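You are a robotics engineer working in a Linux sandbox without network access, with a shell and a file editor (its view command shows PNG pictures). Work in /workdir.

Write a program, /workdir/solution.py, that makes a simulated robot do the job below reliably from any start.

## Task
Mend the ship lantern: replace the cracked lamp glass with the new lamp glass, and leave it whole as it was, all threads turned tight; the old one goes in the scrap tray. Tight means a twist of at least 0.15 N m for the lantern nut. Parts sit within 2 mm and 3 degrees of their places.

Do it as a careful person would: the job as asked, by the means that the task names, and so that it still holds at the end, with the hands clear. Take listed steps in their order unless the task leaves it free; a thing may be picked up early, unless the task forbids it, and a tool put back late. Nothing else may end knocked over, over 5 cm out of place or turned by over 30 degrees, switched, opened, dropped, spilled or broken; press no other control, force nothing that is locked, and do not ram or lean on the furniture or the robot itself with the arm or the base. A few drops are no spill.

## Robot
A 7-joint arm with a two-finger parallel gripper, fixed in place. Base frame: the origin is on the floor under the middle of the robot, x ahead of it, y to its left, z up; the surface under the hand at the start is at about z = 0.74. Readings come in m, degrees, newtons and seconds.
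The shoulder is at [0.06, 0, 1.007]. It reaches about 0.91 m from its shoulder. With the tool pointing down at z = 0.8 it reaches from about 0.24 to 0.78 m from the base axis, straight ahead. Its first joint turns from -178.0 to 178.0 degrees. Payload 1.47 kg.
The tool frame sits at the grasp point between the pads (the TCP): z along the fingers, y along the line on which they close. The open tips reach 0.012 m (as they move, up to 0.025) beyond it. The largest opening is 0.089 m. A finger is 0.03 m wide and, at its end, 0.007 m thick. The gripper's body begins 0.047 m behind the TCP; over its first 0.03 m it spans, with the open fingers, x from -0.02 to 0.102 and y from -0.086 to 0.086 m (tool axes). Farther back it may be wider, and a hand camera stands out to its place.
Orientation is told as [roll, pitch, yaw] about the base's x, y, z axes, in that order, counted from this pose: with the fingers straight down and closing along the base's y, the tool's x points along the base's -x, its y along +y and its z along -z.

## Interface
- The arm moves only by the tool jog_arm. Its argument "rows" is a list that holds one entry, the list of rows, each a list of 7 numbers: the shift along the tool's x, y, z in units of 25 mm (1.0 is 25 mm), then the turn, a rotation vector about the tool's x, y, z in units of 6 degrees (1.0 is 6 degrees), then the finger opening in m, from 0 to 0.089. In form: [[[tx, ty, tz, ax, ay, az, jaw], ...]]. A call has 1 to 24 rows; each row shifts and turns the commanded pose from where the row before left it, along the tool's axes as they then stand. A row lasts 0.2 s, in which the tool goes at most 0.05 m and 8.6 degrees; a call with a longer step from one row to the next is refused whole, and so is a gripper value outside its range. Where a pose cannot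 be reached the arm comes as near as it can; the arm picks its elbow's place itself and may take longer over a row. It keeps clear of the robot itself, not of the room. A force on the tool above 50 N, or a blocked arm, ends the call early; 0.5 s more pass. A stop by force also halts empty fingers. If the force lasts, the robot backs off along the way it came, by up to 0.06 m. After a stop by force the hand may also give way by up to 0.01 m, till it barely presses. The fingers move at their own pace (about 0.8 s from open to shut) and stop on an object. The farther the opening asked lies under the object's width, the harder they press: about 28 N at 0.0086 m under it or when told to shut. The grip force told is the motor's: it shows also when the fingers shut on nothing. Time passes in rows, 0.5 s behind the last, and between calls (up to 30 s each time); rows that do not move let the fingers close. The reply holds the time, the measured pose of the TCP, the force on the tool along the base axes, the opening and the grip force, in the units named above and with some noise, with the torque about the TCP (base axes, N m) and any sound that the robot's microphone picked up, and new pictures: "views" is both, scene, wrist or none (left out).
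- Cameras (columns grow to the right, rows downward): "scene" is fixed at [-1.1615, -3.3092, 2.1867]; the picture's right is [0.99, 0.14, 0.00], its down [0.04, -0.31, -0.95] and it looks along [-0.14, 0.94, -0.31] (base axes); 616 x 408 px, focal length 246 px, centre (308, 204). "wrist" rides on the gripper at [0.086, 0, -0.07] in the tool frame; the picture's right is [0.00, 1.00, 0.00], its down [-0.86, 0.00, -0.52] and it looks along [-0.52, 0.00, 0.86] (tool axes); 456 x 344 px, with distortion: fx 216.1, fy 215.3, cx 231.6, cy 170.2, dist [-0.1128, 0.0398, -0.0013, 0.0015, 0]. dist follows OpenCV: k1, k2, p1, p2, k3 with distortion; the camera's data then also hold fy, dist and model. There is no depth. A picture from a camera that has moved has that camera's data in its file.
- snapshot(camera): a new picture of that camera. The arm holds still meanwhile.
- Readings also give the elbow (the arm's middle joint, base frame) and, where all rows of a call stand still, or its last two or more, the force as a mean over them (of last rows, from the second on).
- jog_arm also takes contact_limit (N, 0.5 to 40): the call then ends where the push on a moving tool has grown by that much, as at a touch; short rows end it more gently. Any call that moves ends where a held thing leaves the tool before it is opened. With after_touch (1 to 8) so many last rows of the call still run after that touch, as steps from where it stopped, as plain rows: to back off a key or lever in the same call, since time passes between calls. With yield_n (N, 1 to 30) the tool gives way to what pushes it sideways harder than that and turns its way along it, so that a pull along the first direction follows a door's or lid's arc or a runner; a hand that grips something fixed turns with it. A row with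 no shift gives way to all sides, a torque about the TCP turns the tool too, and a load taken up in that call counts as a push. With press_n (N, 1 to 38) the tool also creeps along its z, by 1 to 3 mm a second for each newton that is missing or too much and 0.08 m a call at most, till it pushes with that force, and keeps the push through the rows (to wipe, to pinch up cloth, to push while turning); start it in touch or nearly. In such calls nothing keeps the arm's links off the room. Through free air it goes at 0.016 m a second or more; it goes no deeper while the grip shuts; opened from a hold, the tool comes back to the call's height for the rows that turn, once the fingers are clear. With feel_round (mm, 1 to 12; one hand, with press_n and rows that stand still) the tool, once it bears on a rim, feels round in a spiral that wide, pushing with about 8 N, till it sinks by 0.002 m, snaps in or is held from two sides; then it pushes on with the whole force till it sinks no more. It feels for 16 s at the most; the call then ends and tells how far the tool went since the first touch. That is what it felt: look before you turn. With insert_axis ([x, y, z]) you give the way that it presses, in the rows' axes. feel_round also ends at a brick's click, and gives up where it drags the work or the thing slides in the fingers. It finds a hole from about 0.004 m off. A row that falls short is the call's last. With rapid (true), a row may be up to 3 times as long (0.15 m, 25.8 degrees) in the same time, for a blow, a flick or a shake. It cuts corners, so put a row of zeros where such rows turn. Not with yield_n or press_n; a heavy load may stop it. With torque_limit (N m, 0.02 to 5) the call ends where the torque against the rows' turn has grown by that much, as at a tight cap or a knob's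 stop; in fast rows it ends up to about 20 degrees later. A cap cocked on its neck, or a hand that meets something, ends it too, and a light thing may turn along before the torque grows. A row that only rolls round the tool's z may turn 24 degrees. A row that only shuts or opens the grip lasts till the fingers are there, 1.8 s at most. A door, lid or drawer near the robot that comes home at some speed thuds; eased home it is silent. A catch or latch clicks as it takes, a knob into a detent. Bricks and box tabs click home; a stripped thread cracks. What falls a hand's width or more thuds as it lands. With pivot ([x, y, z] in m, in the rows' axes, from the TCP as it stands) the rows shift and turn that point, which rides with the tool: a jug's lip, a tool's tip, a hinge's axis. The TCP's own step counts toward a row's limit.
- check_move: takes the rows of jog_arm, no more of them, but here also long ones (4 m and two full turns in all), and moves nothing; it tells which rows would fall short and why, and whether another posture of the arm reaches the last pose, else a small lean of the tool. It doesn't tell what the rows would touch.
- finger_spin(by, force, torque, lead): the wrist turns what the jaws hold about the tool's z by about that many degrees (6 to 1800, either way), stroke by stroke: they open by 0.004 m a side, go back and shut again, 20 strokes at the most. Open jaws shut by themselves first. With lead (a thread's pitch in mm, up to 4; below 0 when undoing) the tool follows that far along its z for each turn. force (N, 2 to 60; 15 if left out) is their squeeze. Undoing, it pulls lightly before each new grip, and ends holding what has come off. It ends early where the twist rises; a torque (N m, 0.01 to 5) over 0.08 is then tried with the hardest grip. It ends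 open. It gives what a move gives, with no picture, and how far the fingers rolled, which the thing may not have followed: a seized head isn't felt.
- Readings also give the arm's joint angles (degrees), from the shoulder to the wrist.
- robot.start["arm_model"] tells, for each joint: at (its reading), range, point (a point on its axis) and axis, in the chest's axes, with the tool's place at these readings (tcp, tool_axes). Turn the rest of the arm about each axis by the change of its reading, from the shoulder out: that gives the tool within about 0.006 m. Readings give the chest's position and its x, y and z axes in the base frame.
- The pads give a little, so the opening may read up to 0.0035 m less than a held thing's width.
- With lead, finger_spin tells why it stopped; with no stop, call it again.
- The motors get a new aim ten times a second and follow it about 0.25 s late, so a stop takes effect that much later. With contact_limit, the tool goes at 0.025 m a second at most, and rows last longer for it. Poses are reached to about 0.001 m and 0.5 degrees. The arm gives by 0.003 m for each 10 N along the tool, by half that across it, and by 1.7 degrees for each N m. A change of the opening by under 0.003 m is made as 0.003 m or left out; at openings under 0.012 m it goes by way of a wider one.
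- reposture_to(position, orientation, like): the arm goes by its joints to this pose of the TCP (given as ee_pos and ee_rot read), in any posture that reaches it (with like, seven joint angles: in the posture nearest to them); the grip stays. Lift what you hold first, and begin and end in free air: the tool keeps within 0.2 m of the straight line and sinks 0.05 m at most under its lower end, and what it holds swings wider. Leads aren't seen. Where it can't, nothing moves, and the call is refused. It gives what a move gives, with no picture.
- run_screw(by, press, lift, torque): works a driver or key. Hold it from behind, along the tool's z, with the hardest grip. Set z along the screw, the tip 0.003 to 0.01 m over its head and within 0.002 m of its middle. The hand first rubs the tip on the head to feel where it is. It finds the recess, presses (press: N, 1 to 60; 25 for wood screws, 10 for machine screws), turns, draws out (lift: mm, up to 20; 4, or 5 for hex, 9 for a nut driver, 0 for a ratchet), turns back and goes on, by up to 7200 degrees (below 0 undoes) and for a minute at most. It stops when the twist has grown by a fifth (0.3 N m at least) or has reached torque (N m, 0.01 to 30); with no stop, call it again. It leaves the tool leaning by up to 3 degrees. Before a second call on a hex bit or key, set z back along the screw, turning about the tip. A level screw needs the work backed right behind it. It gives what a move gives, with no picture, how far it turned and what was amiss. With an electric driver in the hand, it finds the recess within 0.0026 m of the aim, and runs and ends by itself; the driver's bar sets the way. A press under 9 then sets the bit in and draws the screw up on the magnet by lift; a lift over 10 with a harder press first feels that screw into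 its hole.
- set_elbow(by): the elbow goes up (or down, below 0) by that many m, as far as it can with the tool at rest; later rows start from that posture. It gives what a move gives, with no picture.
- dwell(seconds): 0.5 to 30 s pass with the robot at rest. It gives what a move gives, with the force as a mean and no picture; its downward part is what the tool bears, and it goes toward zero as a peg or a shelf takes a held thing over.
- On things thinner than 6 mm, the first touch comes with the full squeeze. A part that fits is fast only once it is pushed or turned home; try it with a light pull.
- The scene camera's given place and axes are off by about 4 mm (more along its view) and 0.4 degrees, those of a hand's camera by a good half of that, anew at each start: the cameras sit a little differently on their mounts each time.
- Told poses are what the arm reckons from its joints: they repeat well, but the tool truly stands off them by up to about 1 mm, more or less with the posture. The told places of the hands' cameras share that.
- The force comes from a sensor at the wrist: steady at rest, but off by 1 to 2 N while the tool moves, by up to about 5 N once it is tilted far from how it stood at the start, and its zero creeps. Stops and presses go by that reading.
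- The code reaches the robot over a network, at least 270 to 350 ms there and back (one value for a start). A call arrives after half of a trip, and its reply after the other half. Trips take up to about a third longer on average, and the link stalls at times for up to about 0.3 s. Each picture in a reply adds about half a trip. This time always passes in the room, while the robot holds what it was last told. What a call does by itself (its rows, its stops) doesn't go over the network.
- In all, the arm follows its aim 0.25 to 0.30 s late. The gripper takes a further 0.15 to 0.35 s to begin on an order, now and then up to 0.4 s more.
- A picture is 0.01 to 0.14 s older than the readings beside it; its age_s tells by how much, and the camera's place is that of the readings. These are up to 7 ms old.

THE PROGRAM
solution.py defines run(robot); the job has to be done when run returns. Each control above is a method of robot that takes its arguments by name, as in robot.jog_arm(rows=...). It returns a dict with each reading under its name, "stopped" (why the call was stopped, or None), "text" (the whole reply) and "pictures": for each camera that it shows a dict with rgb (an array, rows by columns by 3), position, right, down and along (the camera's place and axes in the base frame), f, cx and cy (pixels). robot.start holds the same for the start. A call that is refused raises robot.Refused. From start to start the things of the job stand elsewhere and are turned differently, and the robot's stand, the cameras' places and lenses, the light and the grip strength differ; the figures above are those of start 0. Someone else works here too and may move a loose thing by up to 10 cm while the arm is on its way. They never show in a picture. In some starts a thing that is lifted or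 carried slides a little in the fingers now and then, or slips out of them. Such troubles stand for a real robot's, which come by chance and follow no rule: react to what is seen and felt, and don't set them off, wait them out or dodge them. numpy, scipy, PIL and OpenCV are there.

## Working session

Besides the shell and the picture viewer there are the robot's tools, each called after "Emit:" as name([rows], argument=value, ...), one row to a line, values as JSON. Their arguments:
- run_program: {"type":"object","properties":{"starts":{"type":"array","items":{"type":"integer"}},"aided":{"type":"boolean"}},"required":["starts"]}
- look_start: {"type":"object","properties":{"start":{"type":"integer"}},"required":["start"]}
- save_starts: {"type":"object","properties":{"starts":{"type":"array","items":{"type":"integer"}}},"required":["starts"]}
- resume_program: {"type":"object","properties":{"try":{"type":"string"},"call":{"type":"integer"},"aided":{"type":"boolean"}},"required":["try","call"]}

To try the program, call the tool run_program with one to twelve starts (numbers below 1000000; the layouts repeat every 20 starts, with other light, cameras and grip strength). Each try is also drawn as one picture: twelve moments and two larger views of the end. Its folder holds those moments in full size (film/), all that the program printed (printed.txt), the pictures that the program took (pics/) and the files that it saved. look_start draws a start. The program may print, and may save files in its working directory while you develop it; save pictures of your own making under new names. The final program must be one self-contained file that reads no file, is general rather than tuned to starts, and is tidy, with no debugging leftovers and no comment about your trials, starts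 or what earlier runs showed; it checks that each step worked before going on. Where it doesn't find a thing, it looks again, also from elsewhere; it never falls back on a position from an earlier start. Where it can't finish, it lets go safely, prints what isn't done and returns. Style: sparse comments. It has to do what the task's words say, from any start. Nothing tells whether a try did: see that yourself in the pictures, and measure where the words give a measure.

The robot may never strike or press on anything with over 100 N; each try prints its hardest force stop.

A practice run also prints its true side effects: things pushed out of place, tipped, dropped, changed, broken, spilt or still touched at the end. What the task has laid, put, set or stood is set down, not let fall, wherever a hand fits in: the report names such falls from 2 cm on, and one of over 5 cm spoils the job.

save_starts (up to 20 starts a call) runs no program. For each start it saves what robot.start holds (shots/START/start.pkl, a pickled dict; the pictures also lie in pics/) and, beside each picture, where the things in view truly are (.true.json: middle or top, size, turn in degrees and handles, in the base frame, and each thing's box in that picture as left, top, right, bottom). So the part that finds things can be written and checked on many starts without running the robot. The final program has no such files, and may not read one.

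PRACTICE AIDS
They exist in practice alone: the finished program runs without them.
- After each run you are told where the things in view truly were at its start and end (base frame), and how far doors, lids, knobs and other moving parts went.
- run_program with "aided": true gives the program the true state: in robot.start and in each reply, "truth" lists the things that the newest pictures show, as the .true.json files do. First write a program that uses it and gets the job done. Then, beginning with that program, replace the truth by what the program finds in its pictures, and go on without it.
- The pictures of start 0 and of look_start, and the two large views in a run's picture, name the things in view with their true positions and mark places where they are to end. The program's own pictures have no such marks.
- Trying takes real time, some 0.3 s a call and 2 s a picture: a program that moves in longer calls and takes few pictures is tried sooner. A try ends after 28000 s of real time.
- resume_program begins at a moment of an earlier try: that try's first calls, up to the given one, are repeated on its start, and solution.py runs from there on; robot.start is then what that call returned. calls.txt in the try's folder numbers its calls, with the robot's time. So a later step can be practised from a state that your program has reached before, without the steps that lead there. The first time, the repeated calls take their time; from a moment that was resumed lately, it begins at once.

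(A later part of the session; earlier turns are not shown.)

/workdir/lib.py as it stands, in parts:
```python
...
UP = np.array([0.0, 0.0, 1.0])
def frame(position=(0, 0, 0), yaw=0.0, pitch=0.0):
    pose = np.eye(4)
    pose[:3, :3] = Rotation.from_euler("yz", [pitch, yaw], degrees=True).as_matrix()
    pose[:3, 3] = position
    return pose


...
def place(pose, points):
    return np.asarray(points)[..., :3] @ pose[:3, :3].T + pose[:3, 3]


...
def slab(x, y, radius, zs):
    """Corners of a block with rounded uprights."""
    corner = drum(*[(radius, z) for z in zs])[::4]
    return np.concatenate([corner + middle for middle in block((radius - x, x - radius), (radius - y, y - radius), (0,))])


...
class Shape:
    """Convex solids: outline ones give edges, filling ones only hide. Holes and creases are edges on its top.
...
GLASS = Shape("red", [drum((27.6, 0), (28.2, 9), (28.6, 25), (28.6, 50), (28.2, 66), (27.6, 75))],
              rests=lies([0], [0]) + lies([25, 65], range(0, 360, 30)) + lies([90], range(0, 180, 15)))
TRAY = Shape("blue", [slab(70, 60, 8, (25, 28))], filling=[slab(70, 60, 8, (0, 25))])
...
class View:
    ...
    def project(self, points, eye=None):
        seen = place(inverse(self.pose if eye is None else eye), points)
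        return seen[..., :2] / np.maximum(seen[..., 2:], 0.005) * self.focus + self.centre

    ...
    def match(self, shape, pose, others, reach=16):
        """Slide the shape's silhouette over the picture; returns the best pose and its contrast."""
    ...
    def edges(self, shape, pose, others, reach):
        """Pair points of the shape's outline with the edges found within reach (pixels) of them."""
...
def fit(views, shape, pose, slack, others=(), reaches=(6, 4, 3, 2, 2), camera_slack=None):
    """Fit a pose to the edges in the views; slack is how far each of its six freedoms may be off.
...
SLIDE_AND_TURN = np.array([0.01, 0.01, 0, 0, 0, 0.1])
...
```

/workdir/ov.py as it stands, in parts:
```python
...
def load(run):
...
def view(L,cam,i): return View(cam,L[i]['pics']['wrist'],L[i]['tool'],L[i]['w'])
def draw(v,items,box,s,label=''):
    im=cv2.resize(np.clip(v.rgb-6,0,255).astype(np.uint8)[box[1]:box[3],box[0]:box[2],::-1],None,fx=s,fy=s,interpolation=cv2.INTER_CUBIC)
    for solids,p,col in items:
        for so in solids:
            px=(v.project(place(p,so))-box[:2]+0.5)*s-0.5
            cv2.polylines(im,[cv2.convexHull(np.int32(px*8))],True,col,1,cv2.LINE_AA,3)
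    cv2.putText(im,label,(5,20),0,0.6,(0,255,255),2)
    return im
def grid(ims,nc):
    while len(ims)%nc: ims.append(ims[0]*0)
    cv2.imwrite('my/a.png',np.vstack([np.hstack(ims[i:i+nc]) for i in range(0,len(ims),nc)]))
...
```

Emit:
run_program(starts=[6,7,11,12,14,17,18,24,0,3,9,13], aided=true)

```text
start 6: the program ran to its end; ended at 667 s after 268 calls; force stops 0; side effects: none; picture: runs/018_start6/film.png
truly, at the start (base frame, m): ship lantern middle [0.469, -0.531, 0.799], turned -161.0 degrees; new lamp glass middle [0.655, -0.332, 0.777], turned 36.0 degrees; lantern hood middle [0.469, -0.531, 0.86], turned -161.0 degrees; lantern nut middle [0.519, -0.514, 0.851], turned -161.0 degrees; cracked lamp glass middle [0.469, -0.531, 0.801], turned -161.0 degrees; scrap tray top [0.26, -0.625, 0.744], turned -117.0 degrees
truly, at the end (base frame, m): ship lantern middle [0.469, -0.53, 0.799], turned -161.0 degrees; new lamp glass middle [0.469, -0.53, 0.801], turned 76.0 degrees; lantern hood middle [0.469, -0.53, 0.86], turned -162.0 degrees; lantern nut middle [0.519, -0.514, 0.851], turned 17.0 degrees; lantern nut middle [0.418, -0.547, 0.851], turned 91.0 degrees; cracked lamp glass middle [0.257, -0.613, 0.781], turned 108.0 degrees; scrap tray top [0.26, -0.625, 0.744], turned -117.0 degrees; scrap tray middle [0.26, -0.625, 0.754], turned -117.0 degrees
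JOB DONE at 666.6

start 7: the program ran to its end; ended at 647 s after 265 calls; force stops 0; side effects: none; picture: runs/018_start7/film.png
truly, at the start (base frame, m): ship lantern middle [0.473, -0.519, 0.799], turned -159.0 degrees; new lamp glass middle [0.657, -0.325, 0.777], turned 55.0 degrees; lantern hood middle [0.473, -0.519, 0.86], turned -159.0 degrees; lantern nut middle [0.522, -0.499, 0.851], turned -159.0 degrees; lantern nut middle [0.424, -0.538, 0.851], turned -159.0 degrees; cracked lamp glass middle [0.473, -0.519, 0.801], turned -159.0 degrees; scrap tray top [0.309, -0.734, 0.744], turned -154.0 degrees; scrap tray middle [0.309, -0.734, 0.754], turned -154.0 degrees
truly, at the end (base frame, m): ship lantern middle [0.473, -0.519, 0.799], turned -159.0 degrees; new lamp glass middle [0.472, -0.519, 0.801], turned 103.0 degrees; lantern hood middle [0.473, -0.519, 0.86], turned -158.0 degrees; lantern nut middle [0.522, -0.499, 0.851], turned 22.0 degrees; lantern nut middle [0.423, -0.538, 0.851], turned 105.0 degrees; cracked lamp glass middle [0.305, -0.724, 0.781], turned 113.0 degrees; scrap tray top [0.309, -0.734, 0.744], turned -154.0 degrees; scrap tray middle [0.309, -0.734, 0.754], turned -154.0 degrees
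SLID nut call 180 [ 0.3  0.1 -3.2] 0.0
JOB DONE at 646.3

start 11: the program ran to its end; ended at 657 s after 262 calls; force stops 0; side effects: none; picture: runs/018_start11/film.png
truly, at the start (base frame, m): ship lantern middle [0.467, -0.536, 0.799], turned -147.0 degrees; new lamp glass middle [0.628, -0.291, 0.777], turned 33.0 degrees; lantern hood middle [0.467, -0.536, 0.86], turned -147.0 degrees; lantern nut middle [0.511, -0.507, 0.851], turned -147.0 degrees; lantern nut middle [0.422, -0.565, 0.851], turned -147.0 degrees; cracked lamp glass middle [0.467, -0.536, 0.801], turned -147.0 degrees; scrap tray top [0.289, -0.717, 0.744], turned -142.0 degrees; scrap tray middle [0.289, -0.717, 0.754], turned -142.0 degrees
truly, at the end (base frame, m): ship lantern middle [0.467, -0.537, 0.799], turned -147.0 degrees; new lamp glass middle [0.466, -0.537, 0.801], turned 95.0 degrees; lantern hood middle [0.467, -0.537, 0.86], turned -148.0 degrees; lantern nut middle [0.511, -0.508, 0.851], turned 59.0 degrees; lantern nut middle [0.422, -0.565, 0.851], turned 115.0 degrees; cracked lamp glass middle [0.286, -0.706, 0.781], turned 108.0 degrees; scrap tray top [0.289, -0.717, 0.744], turned -142.0 degrees; scrap tray middle [0.289, -0.717, 0.754], turned -142.0 degrees
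JOB DONE at 656.1

start 12: the program ran to its end; ended at 649 s after 257 calls; force stops 0; side effects: none; picture: runs/018_start12/film.png
truly, at the start (base frame, m): ship lantern middle [0.447, -0.551, 0.799], turned -127.0 degrees; new lamp glass middle [0.587, -0.349, 0.777], turned 77.0 degrees; lantern hood middle [0.447, -0.551, 0.86], turned -127.0 degrees; lantern nut middle [0.415, -0.594, 0.851], turned -127.0 degrees; cracked lamp glass middle [0.447, -0.551, 0.801], turned -127.0 degrees; scrap tray top [0.269, -0.628, 0.744], turned -108.0 degrees
truly, at the end (base frame, m): ship lantern middle [0.448, -0.551, 0.799], turned -126.0 degrees; lantern hood middle [0.448, -0.551, 0.86], turned -127.0 degrees; lantern nut middle [0.479, -0.509, 0.851], turned 77.0 degrees; lantern nut middle [0.416, -0.594, 0.851], turned 149.0 degrees; cracked lamp glass middle [0.266, -0.617, 0.781], turned -72.0 degrees; scrap tray top [0.269, -0.628, 0.744], turned -108.0 degrees; scrap tray middle [0.269, -0.628, 0.754], turned -108.0 degrees
JOB DONE at 648.4

start 14: the program ran to its end; ended at 649 s after 267 calls; force stops 0; side effects: none; picture: runs/018_start14/film.png
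truly, at the start (base frame, m): ship lantern middle [0.431, -0.525, 0.799], turned -138.0 degrees; new lamp glass middle [0.608, -0.365, 0.777], turned 18.0 degrees; lantern hood middle [0.431, -0.525, 0.86], turned -138.0 degrees; lantern nut middle [0.47, -0.49, 0.851], turned -138.0 degrees; lantern nut middle [0.392, -0.561, 0.851], turned -138.0 degrees; cracked lamp glass middle [0.431, -0.525, 0.801], turned -138.0 degrees; scrap tray top [0.25, -0.675, 0.744], turned -159.0 degrees
truly, at the end (base frame, m): ship lantern middle [0.43, -0.525, 0.799], turned -138.0 degrees; new lamp glass middle [0.43, -0.525, 0.801], turned -94.0 degrees; lantern hood middle [0.43, -0.525, 0.86], turned -138.0 degrees; lantern nut middle [0.47, -0.49, 0.851], turned 64.0 degrees; lantern nut middle [0.391, -0.56, 0.851], turned 125.0 degrees; cracked lamp glass middle [0.247, -0.664, 0.781], turned -74.0 degrees; scrap tray top [0.25, -0.675, 0.744], turned -159.0 degrees; scrap tray middle [0.25, -0.675, 0.754], turned -159.0 degrees
SLID new glass call 134 [-1.6  0.  -6.1] 0.0
JOB DONE at 648.3

start 17: the program ran to its end; ended at 616 s after 252 calls; force stops 0; side effects: none; picture: runs/018_start17/film.png
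truly, at the start (base frame, m): ship lantern middle [0.48, -0.513, 0.799], turned -140.0 degrees; new lamp glass middle [0.636, -0.294, 0.777], turned 38.0 degrees; lantern hood middle [0.48, -0.513, 0.86], turned -140.0 degrees; lantern nut middle [0.521, -0.478, 0.851], turned -140.0 degrees; cracked lamp glass middle [0.48, -0.513, 0.801], turned -140.0 degrees; scrap tray top [0.249, -0.667, 0.744], turned -172.0 degrees
truly, at the end (base frame, m): 
REAL SLIP hood call 91
it slipped out of the fingers; trying again
the tray is not where it was; trying again
EXAM pic 31 cracked glass (array([ 0.337, -0.32 ,  0.778]), 1) true ([0.338, -0.32, 0.777], 0)
REAL SLIP cracked glass call 156
it slipped out of the fingers; trying again
EXAM pic 37 cracked glass (array([ 0.292, -0.461,  0.766]), 88) true ([0.293, -0.461, 0.768], 90)
EXAM pic 40 cracked glass (array([ 0.343, -0.313,  0.776]), 1) true ([0.344, -0.313, 0.777], 180)
the tray is not where it was; trying again
EXAM pic 47 cracked glass (array([ 0.34 , -0.318,  0.776]), 1) true None
the tray is not where it was; trying again
EXAM pic 54 cracked glass (array([ 0.34 , -0.318,  0.776]), 0) true ([0.341, -0.318, 0.777], 180)
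stopped because the tray is not where it was. Not done: the cracked glass is not in the tray; the new glass is not fitted; the hood is not refitted; a

start 18: the program ran to its end; ended at 683 s after 271 calls; force stops 0; side effects: none; picture: runs/018_start18/film.png
truly, at the start (base frame, m): ship lantern middle [0.446, -0.545, 0.799], turned -150.0 degrees; new lamp glass middle [0.683, -0.341, 0.777], turned 50.0 degrees; lantern hood middle [0.446, -0.545, 0.86], turned -150.0 degrees; lantern nut middle [0.492, -0.519, 0.851], turned -150.0 degrees; lantern nut middle [0.4, -0.572, 0.851], turned -150.0 degrees; cracked lamp glass middle [0.446, -0.545, 0.801], turned -150.0 degrees; scrap tray top [0.225, -0.72, 0.744], turned -104.0 degrees
truly, at the end (base frame, m): ship lantern middle [0.447, -0.545, 0.799], turned -150.0 degrees; new lamp glass middle [0.448, -0.545, 0.801], turned 112.0 degrees; lantern hood middle [0.447, -0.544, 0.86], turned -150.0 degrees; lantern nut middle [0.493, -0.518, 0.851], turned 54.0 degrees; lantern nut middle [0.401, -0.571, 0.851], turned 112.0 degrees; cracked lamp glass middle [0.223, -0.71, 0.781], turned 103.0 degrees; scrap tray top [0.225, -0.72, 0.744], turned -104.0 degrees; scrap tray middle [0.225, -0.72, 0.754], turned -104.0 degrees
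SLID hood call 151 [-0.2  0.4 -0.2] 2.3
JOB DONE at 682.5

start 24: the program ran to its end; ended at 473 s after 195 calls; force stops 0; side effects: none; picture: runs/018_start24/film.png
truly, at the start (base frame, m): ship lantern middle [0.475, -0.515, 0.799], turned -109.0 degrees; new lamp glass middle [0.657, -0.368, 0.777], turned 59.0 degrees; lantern hood middle [0.475, -0.515, 0.86], turned -109.0 degrees; lantern nut middle [0.493, -0.465, 0.851], turned -109.0 degrees; cracked lamp glass middle [0.475, -0.515, 0.801], turned -109.0 degrees; scrap tray top [0.237, -0.669, 0.744], turned -156.0 degrees
truly, at the end (base frame, m): ship lantern middle [0.475, -0.515, 0.799], turned -109.0 degrees; new lamp glass middle [0.657, -0.368, 0.777], turned 59.0 degrees; lantern hood middle [0.539, -0.222, 0.767], turned -115.0 degrees; lantern nut middle [0.477, -0.335, 0.747], turned 155.0 degrees; lantern nut middle [0.37, -0.369, 0.747], turned 152.0 degrees; cracked lamp glass middle [0.257, -0.418, 0.777], turned -80.0 degrees; scrap tray top [0.237, -0.669, 0.744], turned -156.0 degrees; scrap tray middle [0.237, -0.669, 0.754], turned -156.0 degrees
the tray is not where it was; trying again
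EXAM pic 26 cracked glass (array([ 0.257, -0.416,  0.778]), 1) true ([0.257, -0.416, 0.777], 0)
the tray is not where it was; trying again
EXAM pic 33 cracked glass (array([ 0.256, -0.417,  0.778]), 1) true ([0.257, -0.417, 0.777], 0)
the tray is not where it was; trying again
EXAM pic 40 cracked glass (array([ 0.256, -0.418,  0.778]), 1) true ([0.257, -0.418, 0.777], 0)
stopped because the tray is not where it was. Not done: the cracked glass is not in the tray; the new glass is not fitted; the hood is not refitted; a

start 0: the program ran to its end; ended at 564 s after 224 calls; force stops 0; side effects: none; picture: runs/018_start0/film.png
truly, at the start (base frame, m): ship lantern middle [0.413, -0.539, 0.799], turned -143.0 degrees; new lamp glass middle [0.646, -0.327, 0.777], turned 20.0 degrees; lantern hood middle [0.413, -0.539, 0.86], turned -143.0 degrees; lantern nut middle [0.455, -0.508, 0.851], turned -143.0 degrees; lantern nut middle [0.37, -0.571, 0.851], turned -143.0 degrees; cracked lamp glass middle [0.413, -0.539, 0.801], turned -143.0 degrees; scrap tray top [0.238, -0.691, 0.744], turned -141.0 degrees
truly, at the end (base frame, m): ship lantern middle [0.413, -0.539, 0.799], turned -143.0 degrees; new lamp glass middle [0.646, -0.327, 0.777], turned 20.0 degrees; lantern hood middle [0.26, -0.33, 0.767], turned -149.0 degrees; lantern nut middle [0.39, -0.321, 0.747], turned 113.0 degrees; lantern nut middle [0.223, -0.478, 0.747], turned 86.0 degrees; cracked lamp glass middle [0.499, -0.274, 0.777], turned -39.0 degrees; scrap tray top [0.238, -0.691, 0.744], turned -141.0 degrees
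the tray is not where it was; trying again
EXAM pic 30 cracked glass (array([ 0.501, -0.273,  0.778]), 0) true ([0.501, -0.273, 0.777], 0)
the tray is not where it was; trying again
EXAM pic 41 cracked glass (array([ 0.499, -0.274,  0.778]), 0) true ([0.499, -0.274, 0.777], 0)
the tray is not where it was; trying again
EXAM pic 52 cracked glass (array([ 0.501, -0.274,  0.778]), 0) true ([0.5, -0.274, 0.777], 0)
stopped because the tray is not where it was. Not done: the cracked glass is not in the tray; the new glass is not fitted; the hood is not refitted; a

start 3: the program ran to its end; ended at 679 s after 276 calls; force stops 0; side effects: none; picture: runs/018_start3/film.png
truly, at the start (base frame, m): ship lantern middle [0.436, -0.564, 0.799], turned -113.0 degrees; new lamp glass middle [0.603, -0.371, 0.777], turned 43.0 degrees; lantern hood middle [0.436, -0.564, 0.86], turned -113.0 degrees; lantern nut middle [0.457, -0.515, 0.851], turned -113.0 degrees; lantern nut middle [0.415, -0.613, 0.851], turned -113.0 degrees; cracked lamp glass middle [0.436, -0.564, 0.801], turned -113.0 degrees; scrap tray top [0.27, -0.756, 0.744], turned -127.0 degrees
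truly, at the end (base frame, m): ship lantern middle [0.435, -0.565, 0.799], turned -113.0 degrees; new lamp glass middle [0.435, -0.565, 0.801], turned -38.0 degrees; lantern hood middle [0.435, -0.565, 0.86], turned -113.0 degrees; lantern nut middle [0.456, -0.516, 0.851], turned 120.0 degrees; lantern nut middle [0.415, -0.614, 0.851], turned -164.0 degrees; cracked lamp glass middle [0.268, -0.746, 0.781], turned -75.0 degrees; scrap tray middle [0.27, -0.756, 0.754], turned -127.0 degrees
REAL SLIP hood call 154
it slipped out of the fingers; trying again
EXAM pic 36 hood (array([ 0.18 , -0.597,  0.767]), 0) true ([0.18, -0.597, 0.767], 0)
SLID hood call 173 [ 0.8 -0.7 -2.5] 0.0
JOB DONE at 678.9

start 9: the program ran to its end; ended at 847 s after 354 calls; force stops 0; side effects: none; picture: runs/018_start9/film.png
truly, at the start (base frame, m): ship lantern middle [0.423, -0.567, 0.799], turned -167.0 degrees; new lamp glass middle [0.606, -0.371, 0.777], turned 50.0 degrees; lantern hood middle [0.423, -0.567, 0.86], turned -167.0 degrees; lantern nut middle [0.475, -0.555, 0.851], turned -167.0 degrees; lantern nut middle [0.371, -0.579, 0.851], turned -167.0 degrees; cracked lamp glass middle [0.423, -0.567, 0.801], turned -167.0 degrees; scrap tray top [0.293, -0.761, 0.744], turned -122.0 degrees
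truly, at the end (base frame, m): ship lantern middle [0.423, -0.567, 0.799], turned -167.0 degrees; lantern hood middle [0.424, -0.567, 0.86], turned -167.0 degrees; lantern nut middle [0.475, -0.556, 0.851], turned 12.0 degrees; lantern nut middle [0.371, -0.579, 0.851], turned 93.0 degrees; cracked lamp glass middle [0.289, -0.749, 0.781], turned -165.0 degrees; scrap tray top [0.293, -0.761, 0.744], turned -122.0 degrees; scrap tray middle [0.293, -0.761, 0.754], turned -122.0 degrees
the tray is not where it was; trying again
EXAM pic 26 cracked glass (array([ 0.121, -0.469,  0.779]), 3) true ([0.12, -0.468, 0.777], 0)
the tray is not where it was; trying again
EXAM pic 34 cracked glass (array([ 0.119, -0.468,  0.779]), 3) true ([0.118, -0.467, 0.777], 0)
SLID cracked glass call 161 [ 0.3  1.  -2.6] 2.2
the tray is not where it was; trying again
EXAM pic 41 cracked glass (array([ 0.119, -0.469,  0.778]), 0) true ([0.12, -0.468, 0.777], 0)
JOB DONE at 846.2

start 13: the program ran to its end; ended at 638 s after 260 calls; force stops 0; side effects: none; picture: runs/018_start13/film.png
truly, at the start (base frame, m): ship lantern middle [0.419, -0.533, 0.799], turned -147.0 degrees; new lamp glass middle [0.639, -0.32, 0.777], turned 24.0 degrees; lantern hood middle [0.419, -0.533, 0.86], turned -147.0 degrees; lantern nut middle [0.463, -0.504, 0.851], turned -147.0 degrees; lantern nut middle [0.375, -0.562, 0.851], turned -147.0 degrees; cracked lamp glass middle [0.419, -0.533, 0.801], turned -147.0 degrees; scrap tray top [0.315, -0.727, 0.744], turned -135.0 degrees; scrap tray middle [0.315, -0.727, 0.754], turned -135.0 degrees
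truly, at the end (base frame, m): ship lantern middle [0.419, -0.532, 0.799], turned -146.0 degrees; new lamp glass middle [0.42, -0.533, 0.801], turned 93.0 degrees; lantern hood middle [0.42, -0.533, 0.86], turned -146.0 degrees; lantern nut middle [0.463, -0.502, 0.851], turned 57.0 degrees; lantern nut middle [0.375, -0.562, 0.851], turned 117.0 degrees; cracked lamp glass middle [0.313, -0.717, 0.781], turned -71.0 degrees; scrap tray top [0.315, -0.727, 0.744], turned -135.0 degrees; scrap tray middle [0.315, -0.727, 0.754], turned -135.0 degrees
JOB DONE at 637.6
```

```bash
cd /workdir; cat ov.py; for s in 0 24 17 9 6 13; do echo == $s; grep -n -A3 -E "PIC .* scrap" runs/018_start$s/log.txt | grep -E "PIC|fit measure" | cut -c1-170 | head -14; done
```

```text
# ov.py RUN idx,idx ncols [box]  : undistorted picture with the fitted outlines
import pickle,sys
from lib import *
def load(run):
    L=pickle.load(open(f'runs/{run}/log.pkl','rb'))
    T=frame(L[0]['pos']); T[:3,:3]=Rotation.from_euler('xyz',L[0]['rot'],degrees=True).as_matrix(); T=T@FLIP
    cam=Camera(L[0]['pics']['wrist'],T); L[0]['tool']=T
    for l in L[1:]:
        if 'pos' in l:
            T=frame(l['pos']); T[:3,:3]=Rotation.from_euler('xyz',l['rot'],degrees=True).as_matrix(); l['tool']=T@FLIP
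        else:
            p=l['pics']['wrist']; E=frame(p['position']-np.array([0.821,1.385,-0.836])/1000)
            E[:3,:3]=Rotation.from_rotvec([0.0716,-0.0456,-0.0901],degrees=True).as_matrix()@Rotation.from_matrix(np.c_[p['right'],p['down'],p['along']]).as_matrix()
            M=frame([.08564,0,-.07036]); M[:3,:3]=Rotation.from_matrix([[0,-.85601,-.51696],[1,0,0],[0,-.51696,.85601]]).as_matrix()
            l['tool']=E@inverse(M)
    return L,cam
def view(L,cam,i): return View(cam,L[i]['pics']['wrist'],L[i]['tool'],L[i]['w'])
def draw(v,items,box,s,label=''):
    im=cv2.resize(np.clip(v.rgb-6,0,255).astype(np.uint8)[box[1]:box[3],box[0]:box[2],::-1],None,fx=s,fy=s,interpolation=cv2.INTER_CUBIC)
    for solids,p,col in items:
        for so in solids:
            px=(v.project(place(p,so))-box[:2]+0.5)*s-0.5
            cv2.polylines(im,[cv2.convexHull(np.int32(px*8))],True,col,1,cv2.LINE_AA,3)
    cv2.putText(im,label,(5,20),0,0.6,(0,255,255),2)
    return im
def grid(ims,nc):
    while len(ims)%nc: ims.append(ims[0]*0)
    cv2.imwrite('my/a.png',np.vstack([np.hstack(ims[i:i+nc]) for i in range(0,len(ims),nc)]))
if __name__=='__main__':
    L,cam=load(sys.argv[1]); nc=int(sys.argv[3]); box=np.array([int(x) for x in sys.argv[4].split(',')] if len(sys.argv)>4 else [110,60,410,340])
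    ims=[]
    for i in map(int,sys.argv[2].split(',')):
        v=view(L,cam,i); fits=L[i].get('fits',[])
        if fits: cam.error=fits[-1][2]
        ims.append(draw(v,[(f[0],f[1],(255,255,0)) for f in fits]+[(fingers(L[i]['w'])[::3],v.tool,(255,0,255))],box,1500/nc/(box[2]-box[0]),'%d %s'%(i,L[i]['tag'])))
    grid(ims,nc)
== 0
156:112 PIC 23 scrap [0.2352, -0.679, 0.8472] w0.0560 F[-0.6, -0.1, -1.6] 
158-     fit measure<scrap n1 r89 (0.2385 -0.6907 0.7402 y39.1 t0.0) d(0.1 -1.9 0.0) share 0.54 
202:147 PIC 34 scrap [0.2356, -0.6787, 0.8475] w0.0560 F[0.0, -0.3, -1.0] 
204-     fit measure<scrap n1 r89 (0.2384 -0.6910 0.7402 y39.1 t0.0) d(-0.2 -2.2 0.0) share 0.55 
248:182 PIC 45 scrap [0.2354, -0.679, 0.8476] w0.0556 F[-0.4, -0.2, -1.2] 
250-     fit measure<scrap n1 r89 (0.2384 -0.6911 0.7402 y39.2 t0.0) d(0.1 -2.4 0.0) share 0.52 
294:217 PIC 56 scrap [0.2351, -0.6792, 0.8472] w0.0556 F[0.0, -0.2, -1.5] 
296-     fit measure<scrap n1 r89 (0.2387 -0.6910 0.7402 y39.2 t0.0) d(0.1 -2.5 0.0) share 0.55 
== 24
159:115 PIC 23 scrap [0.2362, -0.6563, 0.8472] w0.0560 F[0.0, -0.1, -0.7] 
161-     fit measure<scrap n1 r89 (0.2376 -0.6683 0.7400 y23.7 t0.0) d(-1.5 -2.2 0.0) share 0.52 
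194:139 PIC 30 scrap [0.2358, -0.6561, 0.8472] w0.0557 F[-0.2, 0.1, -0.7] 
196-     fit measure<scrap n1 r89 (0.2374 -0.6685 0.7400 y23.9 t0.0) d(-1.9 -2.2 0.0) share 0.50 
230:164 PIC 37 scrap [0.2365, -0.6565, 0.847] w0.0553 F[0.3, 0.2, -1.1] 
232-     fit measure<scrap n1 r89 (0.2378 -0.6685 0.7400 y23.6 t0.0) d(-1.4 -2.3 0.0) share 0.49 
265:188 PIC 44 scrap [0.237, -0.6566, 0.8471] w0.0540 F[0.2, 0.4, -1.6] 
267-     fit measure<scrap n1 r89 (0.2376 -0.6684 0.7400 y23.7 t0.0) d(-1.8 -2.2 0.0) share 0.48 
== 17
184:133 PIC 28 scrap [0.2421, -0.656, 0.847] w0.0560 F[-0.1, 0.3, -0.7] 
186-     fit measure<scrap n1 r89 (0.2488 -0.6663 0.7398 y8.6 t0.0) d(4.5 -2.1 0.0) share 0.43 
270:196 PIC 44 scrap [0.2427, -0.6563, 0.8464] w0.0557 F[-0.2, 0.3, -0.9] 
272-     fit measure<scrap n1 r89 (0.2486 -0.6662 0.7398 y8.8 t0.0) d(4.5 -2.0 0.0) share 0.39 
305:221 PIC 51 scrap [0.243, -0.657, 0.8457] w0.0560 F[-0.3, 0.2, -0.6] 
307-     fit measure<scrap n1 r89 (0.2483 -0.6663 0.7398 y8.7 t0.0) d(4.1 -1.7 0.0) share 0.44 
341:246 PIC 58 scrap [0.2435, -0.6561, 0.8461] w0.0560 F[-0.1, 0.4, -1.2] 
343-     fit measure<scrap n1 r89 (0.2488 -0.6661 0.7398 y8.6 t0.0) d(4.2 -1.5 0.0) share 0.42 
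== 9
157:113 PIC 23 scrap [0.2872, -0.7455, 0.8463] w0.0560 F[-0.5, 0.1, -1.4] 
159-     fit measure<scrap n1 r89 (0.2922 -0.7606 0.7406 y57.9 t0.0) d(0.6 -2.2 0.0) share 0.53 
197:139 PIC 31 scrap [0.2872, -0.7441, 0.8463] w0.0544 F[0.3, -0.2, -1.5] 
199-     fit measure<scrap n1 r89 (0.2922 -0.7607 0.7406 y58.0 t0.0) d(1.0 -2.3 0.0) share 0.52 
232:163 PIC 38 scrap [0.2874, -0.7472, 0.8462] w0.0556 F[0.3, 0.0, -1.2] 
234-     fit measure<scrap n1 r89 (0.2924 -0.7610 0.7406 y57.9 t0.0) d(0.9 -2.1 0.0) share 0.53 
267:187 PIC 45 scrap [0.2869, -0.7422, 0.8447] w0.0560 F[0.4, -0.2, -1.5] 
269-     fit measure<scrap n1 r89 (0.2921 -0.7607 0.7406 y57.9 t0.0) d(0.4 -2.0 0.0) share 0.56 
273:191 PIC 46 scrap [0.2869, -0.7442, 0.8503] w0.0764 F[0.4, 0.4, -1.3] 
275-     fit measure<scrap n1 r29 (0.2889 -0.7490 0.7446 y106.7 t0.0) d(0.1 0.1 0.0) share 0.65 
== 6
157:113 PIC 23 scrap [0.257, -0.6126, 0.8471] w0.0560 F[-0.3, 0.3, -1.0] 
159-     fit measure<scrap n1 r89 (0.2607 -0.6241 0.7399 y62.9 t0.0) d(-0.2 -0.9 0.0) share 0.63 
163:117 PIC 24 scrap [0.2568, -0.6134, 0.8496] w0.0765 F[-0.2, 0.3, 0.0] 
165-     fit measure<scrap n1 r29 (0.2571 -0.6135 0.7439 y107.9 t0.0) d(-0.0 -0.1 0.0) share 0.79 
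== 13
156:113 PIC 23 scrap [0.3118, -0.713, 0.8456] w0.0560 F[-0.4, -0.5, -0.6] 
158-     fit measure<scrap n1 r89 (0.3152 -0.7269 0.7398 y44.9 t0.0) d(0.1 -2.3 0.0) share 0.73 
162:117 PIC 24 scrap [0.3122, -0.7145, 0.8494] w0.0765 F[-0.3, -0.3, 0.3] 
164-     fit measure<scrap n1 r29 (0.3132 -0.7174 0.7438 y109.7 t0.0) d(-0.1 -0.2 0.0) share 0.76 
```

```bash
cd /workdir; python3 - <<'E'
from ov import *
ims=[]
for run,i in (('018_start0',23),('018_start24',23),('018_start17',28),('018_start9',23),('018_start6',23),('018_start13',23)):
    L,cam=load(run); v=view(L,cam,i); fits=L[i]['fits']; cam.error=fits[-1][2]
    ims.append(draw(v,[(f[0],f[1],(255,255,0)) for f in fits],np.array([0,0,516,404]),1.0,run))
grid(ims,3)
E
```

```text
(no output)
```

View /workdir/my/a.png

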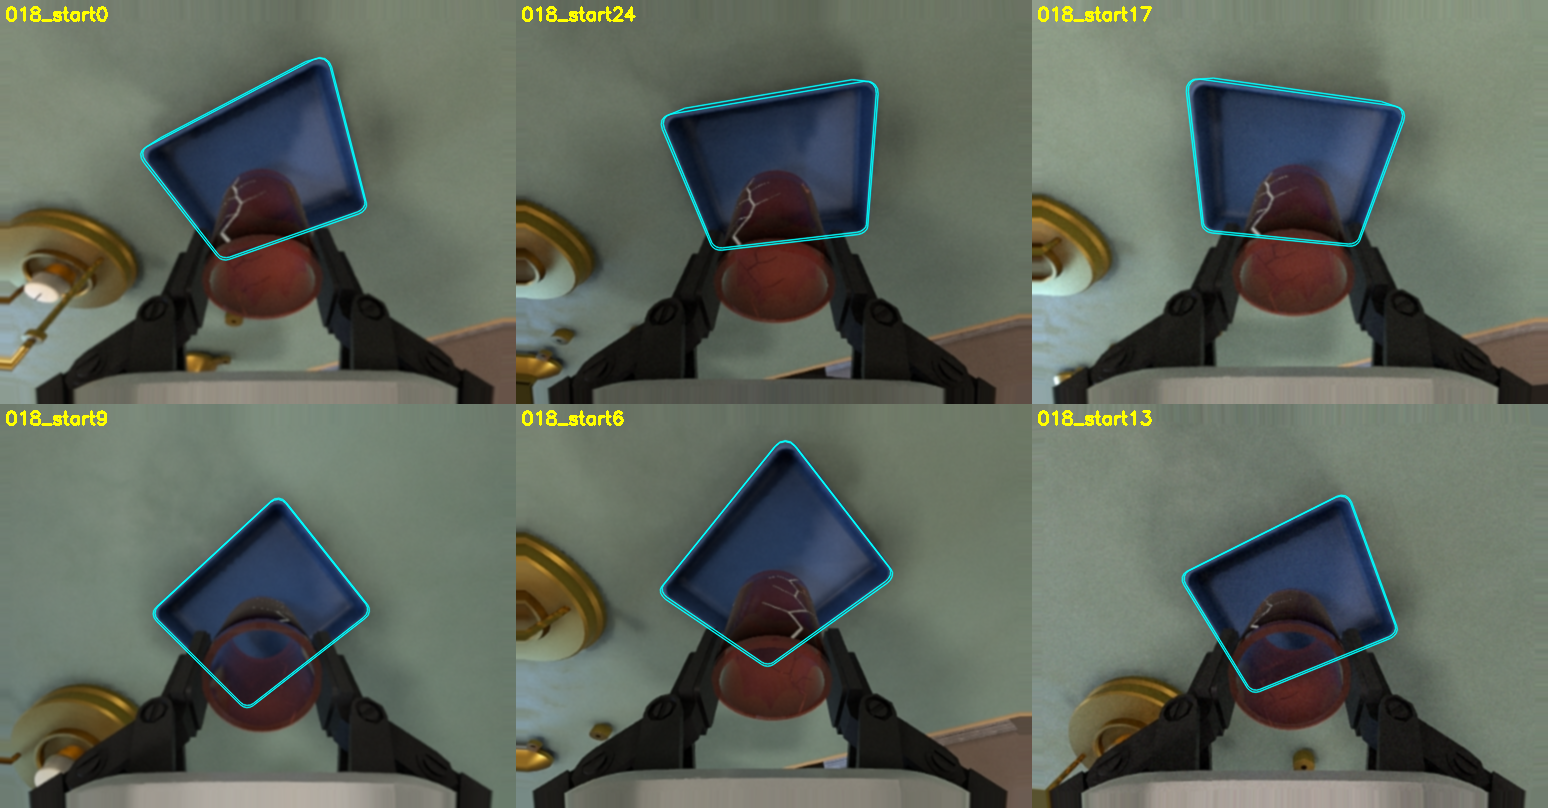

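```bash
cd /workdir; python3 - <<'E'
from ov import *
ims=[]
for run,i in (('018_start0',23),('018_start24',23),('018_start17',28),('018_start9',23),('018_start6',23),('018_start13',23)):
    L,cam=load(run); v=view(L,cam,i); fits=L[i]['fits']; cam.error=fits[-1][2]
    pose=fits[-1][1]
    g=[t for t in L[i]['truth'] if 'crack' in t['name']][0]
    others=[(GLASS,frame(np.array(g['centre'])-UP*0.0375))]
    pts,spots,n,w=v.edges(TRAY,pose,others,3)
    miss=np.sum((v.project(place(pose,pts))-spots)*n,axis=1)
    im=draw(v,[],np.array([100,20,420,280]),1.6,run)
    for s,m,ww in zip(spots,miss,w):
        c=(0,0,255) if ww<0.2 else (0,255,0) if abs(m)<1 else (0,255,255) if m>0 else (255,0,255)
        cv2.circle(im,tuple(np.int32((s-[100,20])*1.6)),1,c,-1)
    ims.append(im); print(run,len(w),(w<0.2).mean().round(2),np.percentile(miss[w>0.2],[10,50,90]).round(2), v.match(TRAY,pose,others,3)[1])
grid(ims,3)
E
```

```text
018_start0 116 0.28 [-0.67  0.14  2.57] 0.9070213
018_start24 111 0.32 [-0.35  0.06  2.35] 0.8887125
018_start17 114 0.46 [-0.34  0.03  2.52] 0.9441602
018_start9 159 0.39 [-0.17  0.02  1.16] 0.8815739
018_start6 185 0.15 [-1.27  0.04  1.18] 0.8761309
018_start13 165 0.18 [-0.21  0.01  1.44] 0.8627407
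```

View /workdir/my/a.png

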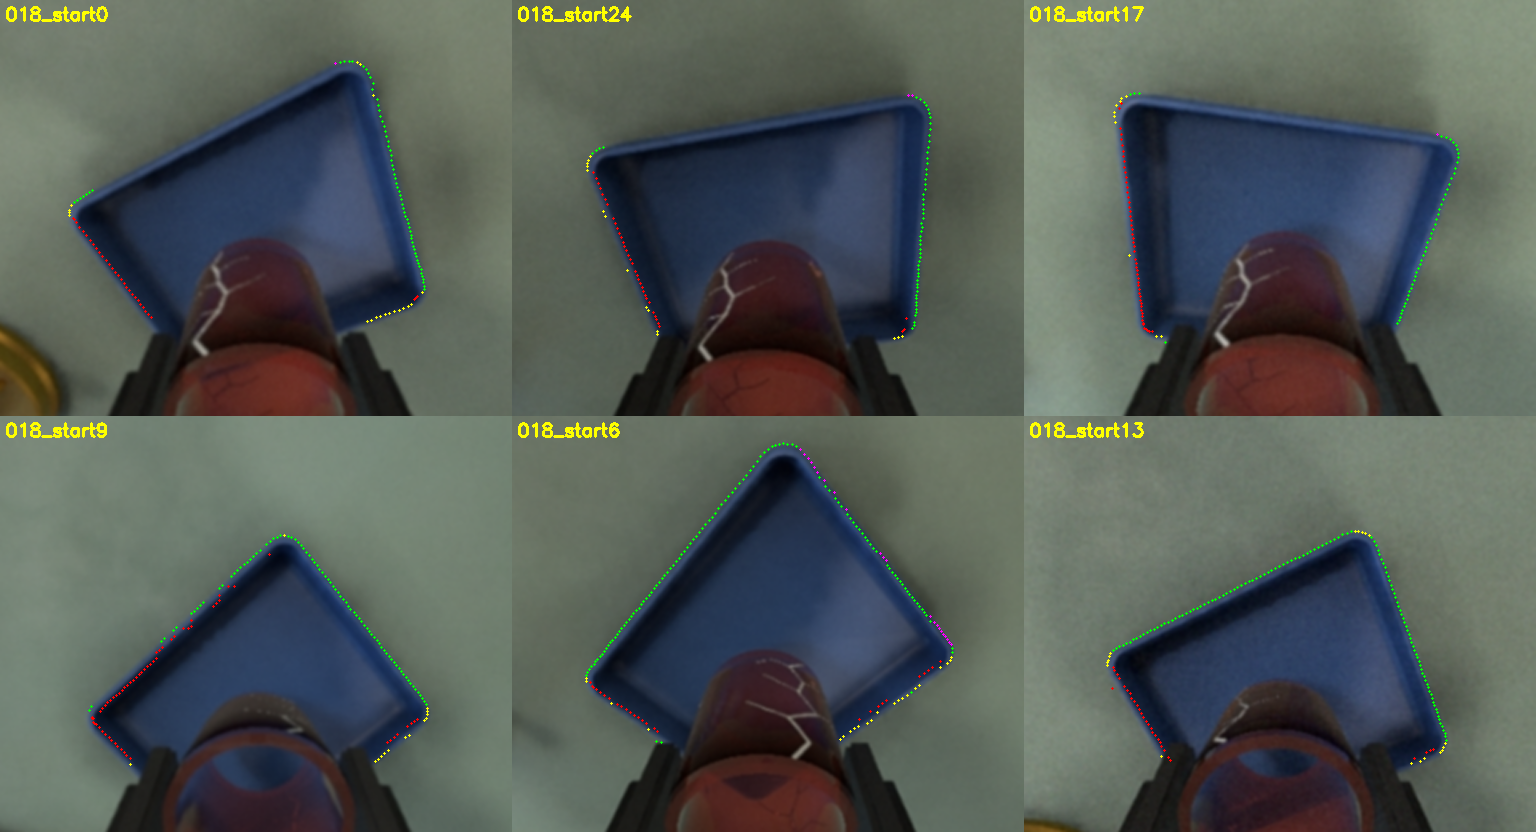

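```bash
cd /workdir; python3 - <<'E'
from ov import *
data=[]
for run,i in (('018_start0',23),('018_start24',23),('018_start17',28),('018_start9',23),('018_start6',23),('018_start13',23),('018_start3',23),('018_start7',23),('018_start11',23)):
    L,cam=load(run)
    i=[k for k,l in enumerate(L) if l['tag']=='scrap'][0]
    v=view(L,cam,i); fits=L[i]['fits']; cam.error=fits[-1][2]
    g=[t for t in L[i]['truth'] if 'crack' in t['name']][0]
    t=[t for t in L[i]['truth'] if 'tray' in t['name']][-1]
    data.append((v,fits[-1][1],[(GLASS,frame(np.array(g['centre'])-UP*0.0375))],t))
print(data[0][3])
for x,y,r,z0,z1,inset in ((70,60,8,25,28,0),(70,60,8,25,28,3),(71,61,8,25,28,3),(71.5,61.5,8,25,28,3),(72,62,8,25,28,4),(71,61,8,26,29,3),(71,61,7,25,28,3),(71,61,10,25,28,3),(70,60,8,27,30,3),(70.5,60.5,8,25,28,3)):
    S=Shape('blue',[slab(x,y,r,(z0,z1))],filling=[slab(x-inset,y-inset,8,(0,z0))])
    out=[fit([v],S,p,SLIDE_AND_TURN,o) for v,p,o,t in data]
    print((x,y,r,z0,z1,inset),np.round([s for p,s in out],2),np.round([1000*np.linalg.norm(p[:2,3]-(d[3].get('centre') or d[3]['top'])[:2]) for (p,s),d in zip(out,data)],1))
E
```

```text
{'name': 'scrap tray', 'centre': [0.238, -0.691, 0.754], 'size': [0.14, 0.12, 0.028], 'yaw': -141.0, 'tilt': 0, 'foot_top_z': [0.74, 0.768]}
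(70, 60, 8, 25, 28, 0) [0.57 0.52 0.44 0.53 0.7  0.72 0.71 0.72 0.7 ] [0.5 0.9 0.8 0.9 0.8 0.2 0.3 0.8 0.7]
(70, 60, 8, 25, 28, 3) [0.68 0.65 0.59 0.53 0.7  0.72 0.71 0.72 0.7 ] [0.9 1.4 0.4 0.9 0.8 0.2 0.3 0.8 0.7]
(71, 61, 8, 25, 28, 3) [0.66 0.63 0.59 0.53 0.62 0.71 0.69 0.71 0.7 ] [1.5 1.8 1.1 2.2 2.3 1.6 1.4 2.  2. ]
(71.5, 61.5, 8, 25, 28, 3) [0.66 0.62 0.58 0.54 0.6  0.71 0.69 0.71 0.68] [2.1 2.4 1.8 2.8 3.  2.3 2.  2.7 2.7]
(72, 62, 8, 25, 28, 4) [0.65 0.63 0.57 0.52 0.59 0.7  0.69 0.71 0.69] [2.8 2.9 2.5 3.5 3.6 3.  2.8 3.3 3.4]
(71, 61, 8, 26, 29, 3) [0.66 0.63 0.59 0.56 0.62 0.71 0.69 0.7  0.69] [1.8 2.2 1.5 2.4 2.5 1.9 1.6 2.3 2.3]
(71, 61, 7, 25, 28, 3) [0.65 0.63 0.58 0.53 0.56 0.71 0.68 0.71 0.67] [1.5 1.8 1.1 2.2 2.2 1.6 1.3 2.  2. ]
(71, 61, 10, 25, 28, 3) [0.71 0.67 0.62 0.55 0.6  0.74 0.72 0.74 0.71] [1.5 1.9 1.1 2.1 1.6 1.5 1.3 1.9 1.9]
(70, 60, 8, 27, 30, 3) [0.66 0.63 0.59 0.55 0.62 0.71 0.7  0.72 0.7 ] [1.4 2.1 1.  1.4 1.4 0.8 0.6 1.5 1.4]
(70.5, 60.5, 8, 25, 28, 3) [0.67 0.64 0.59 0.55 0.59 0.71 0.71 0.71 0.7 ] [1.1 1.5 0.4 1.5 1.7 0.9 0.7 1.3 1.3]
```

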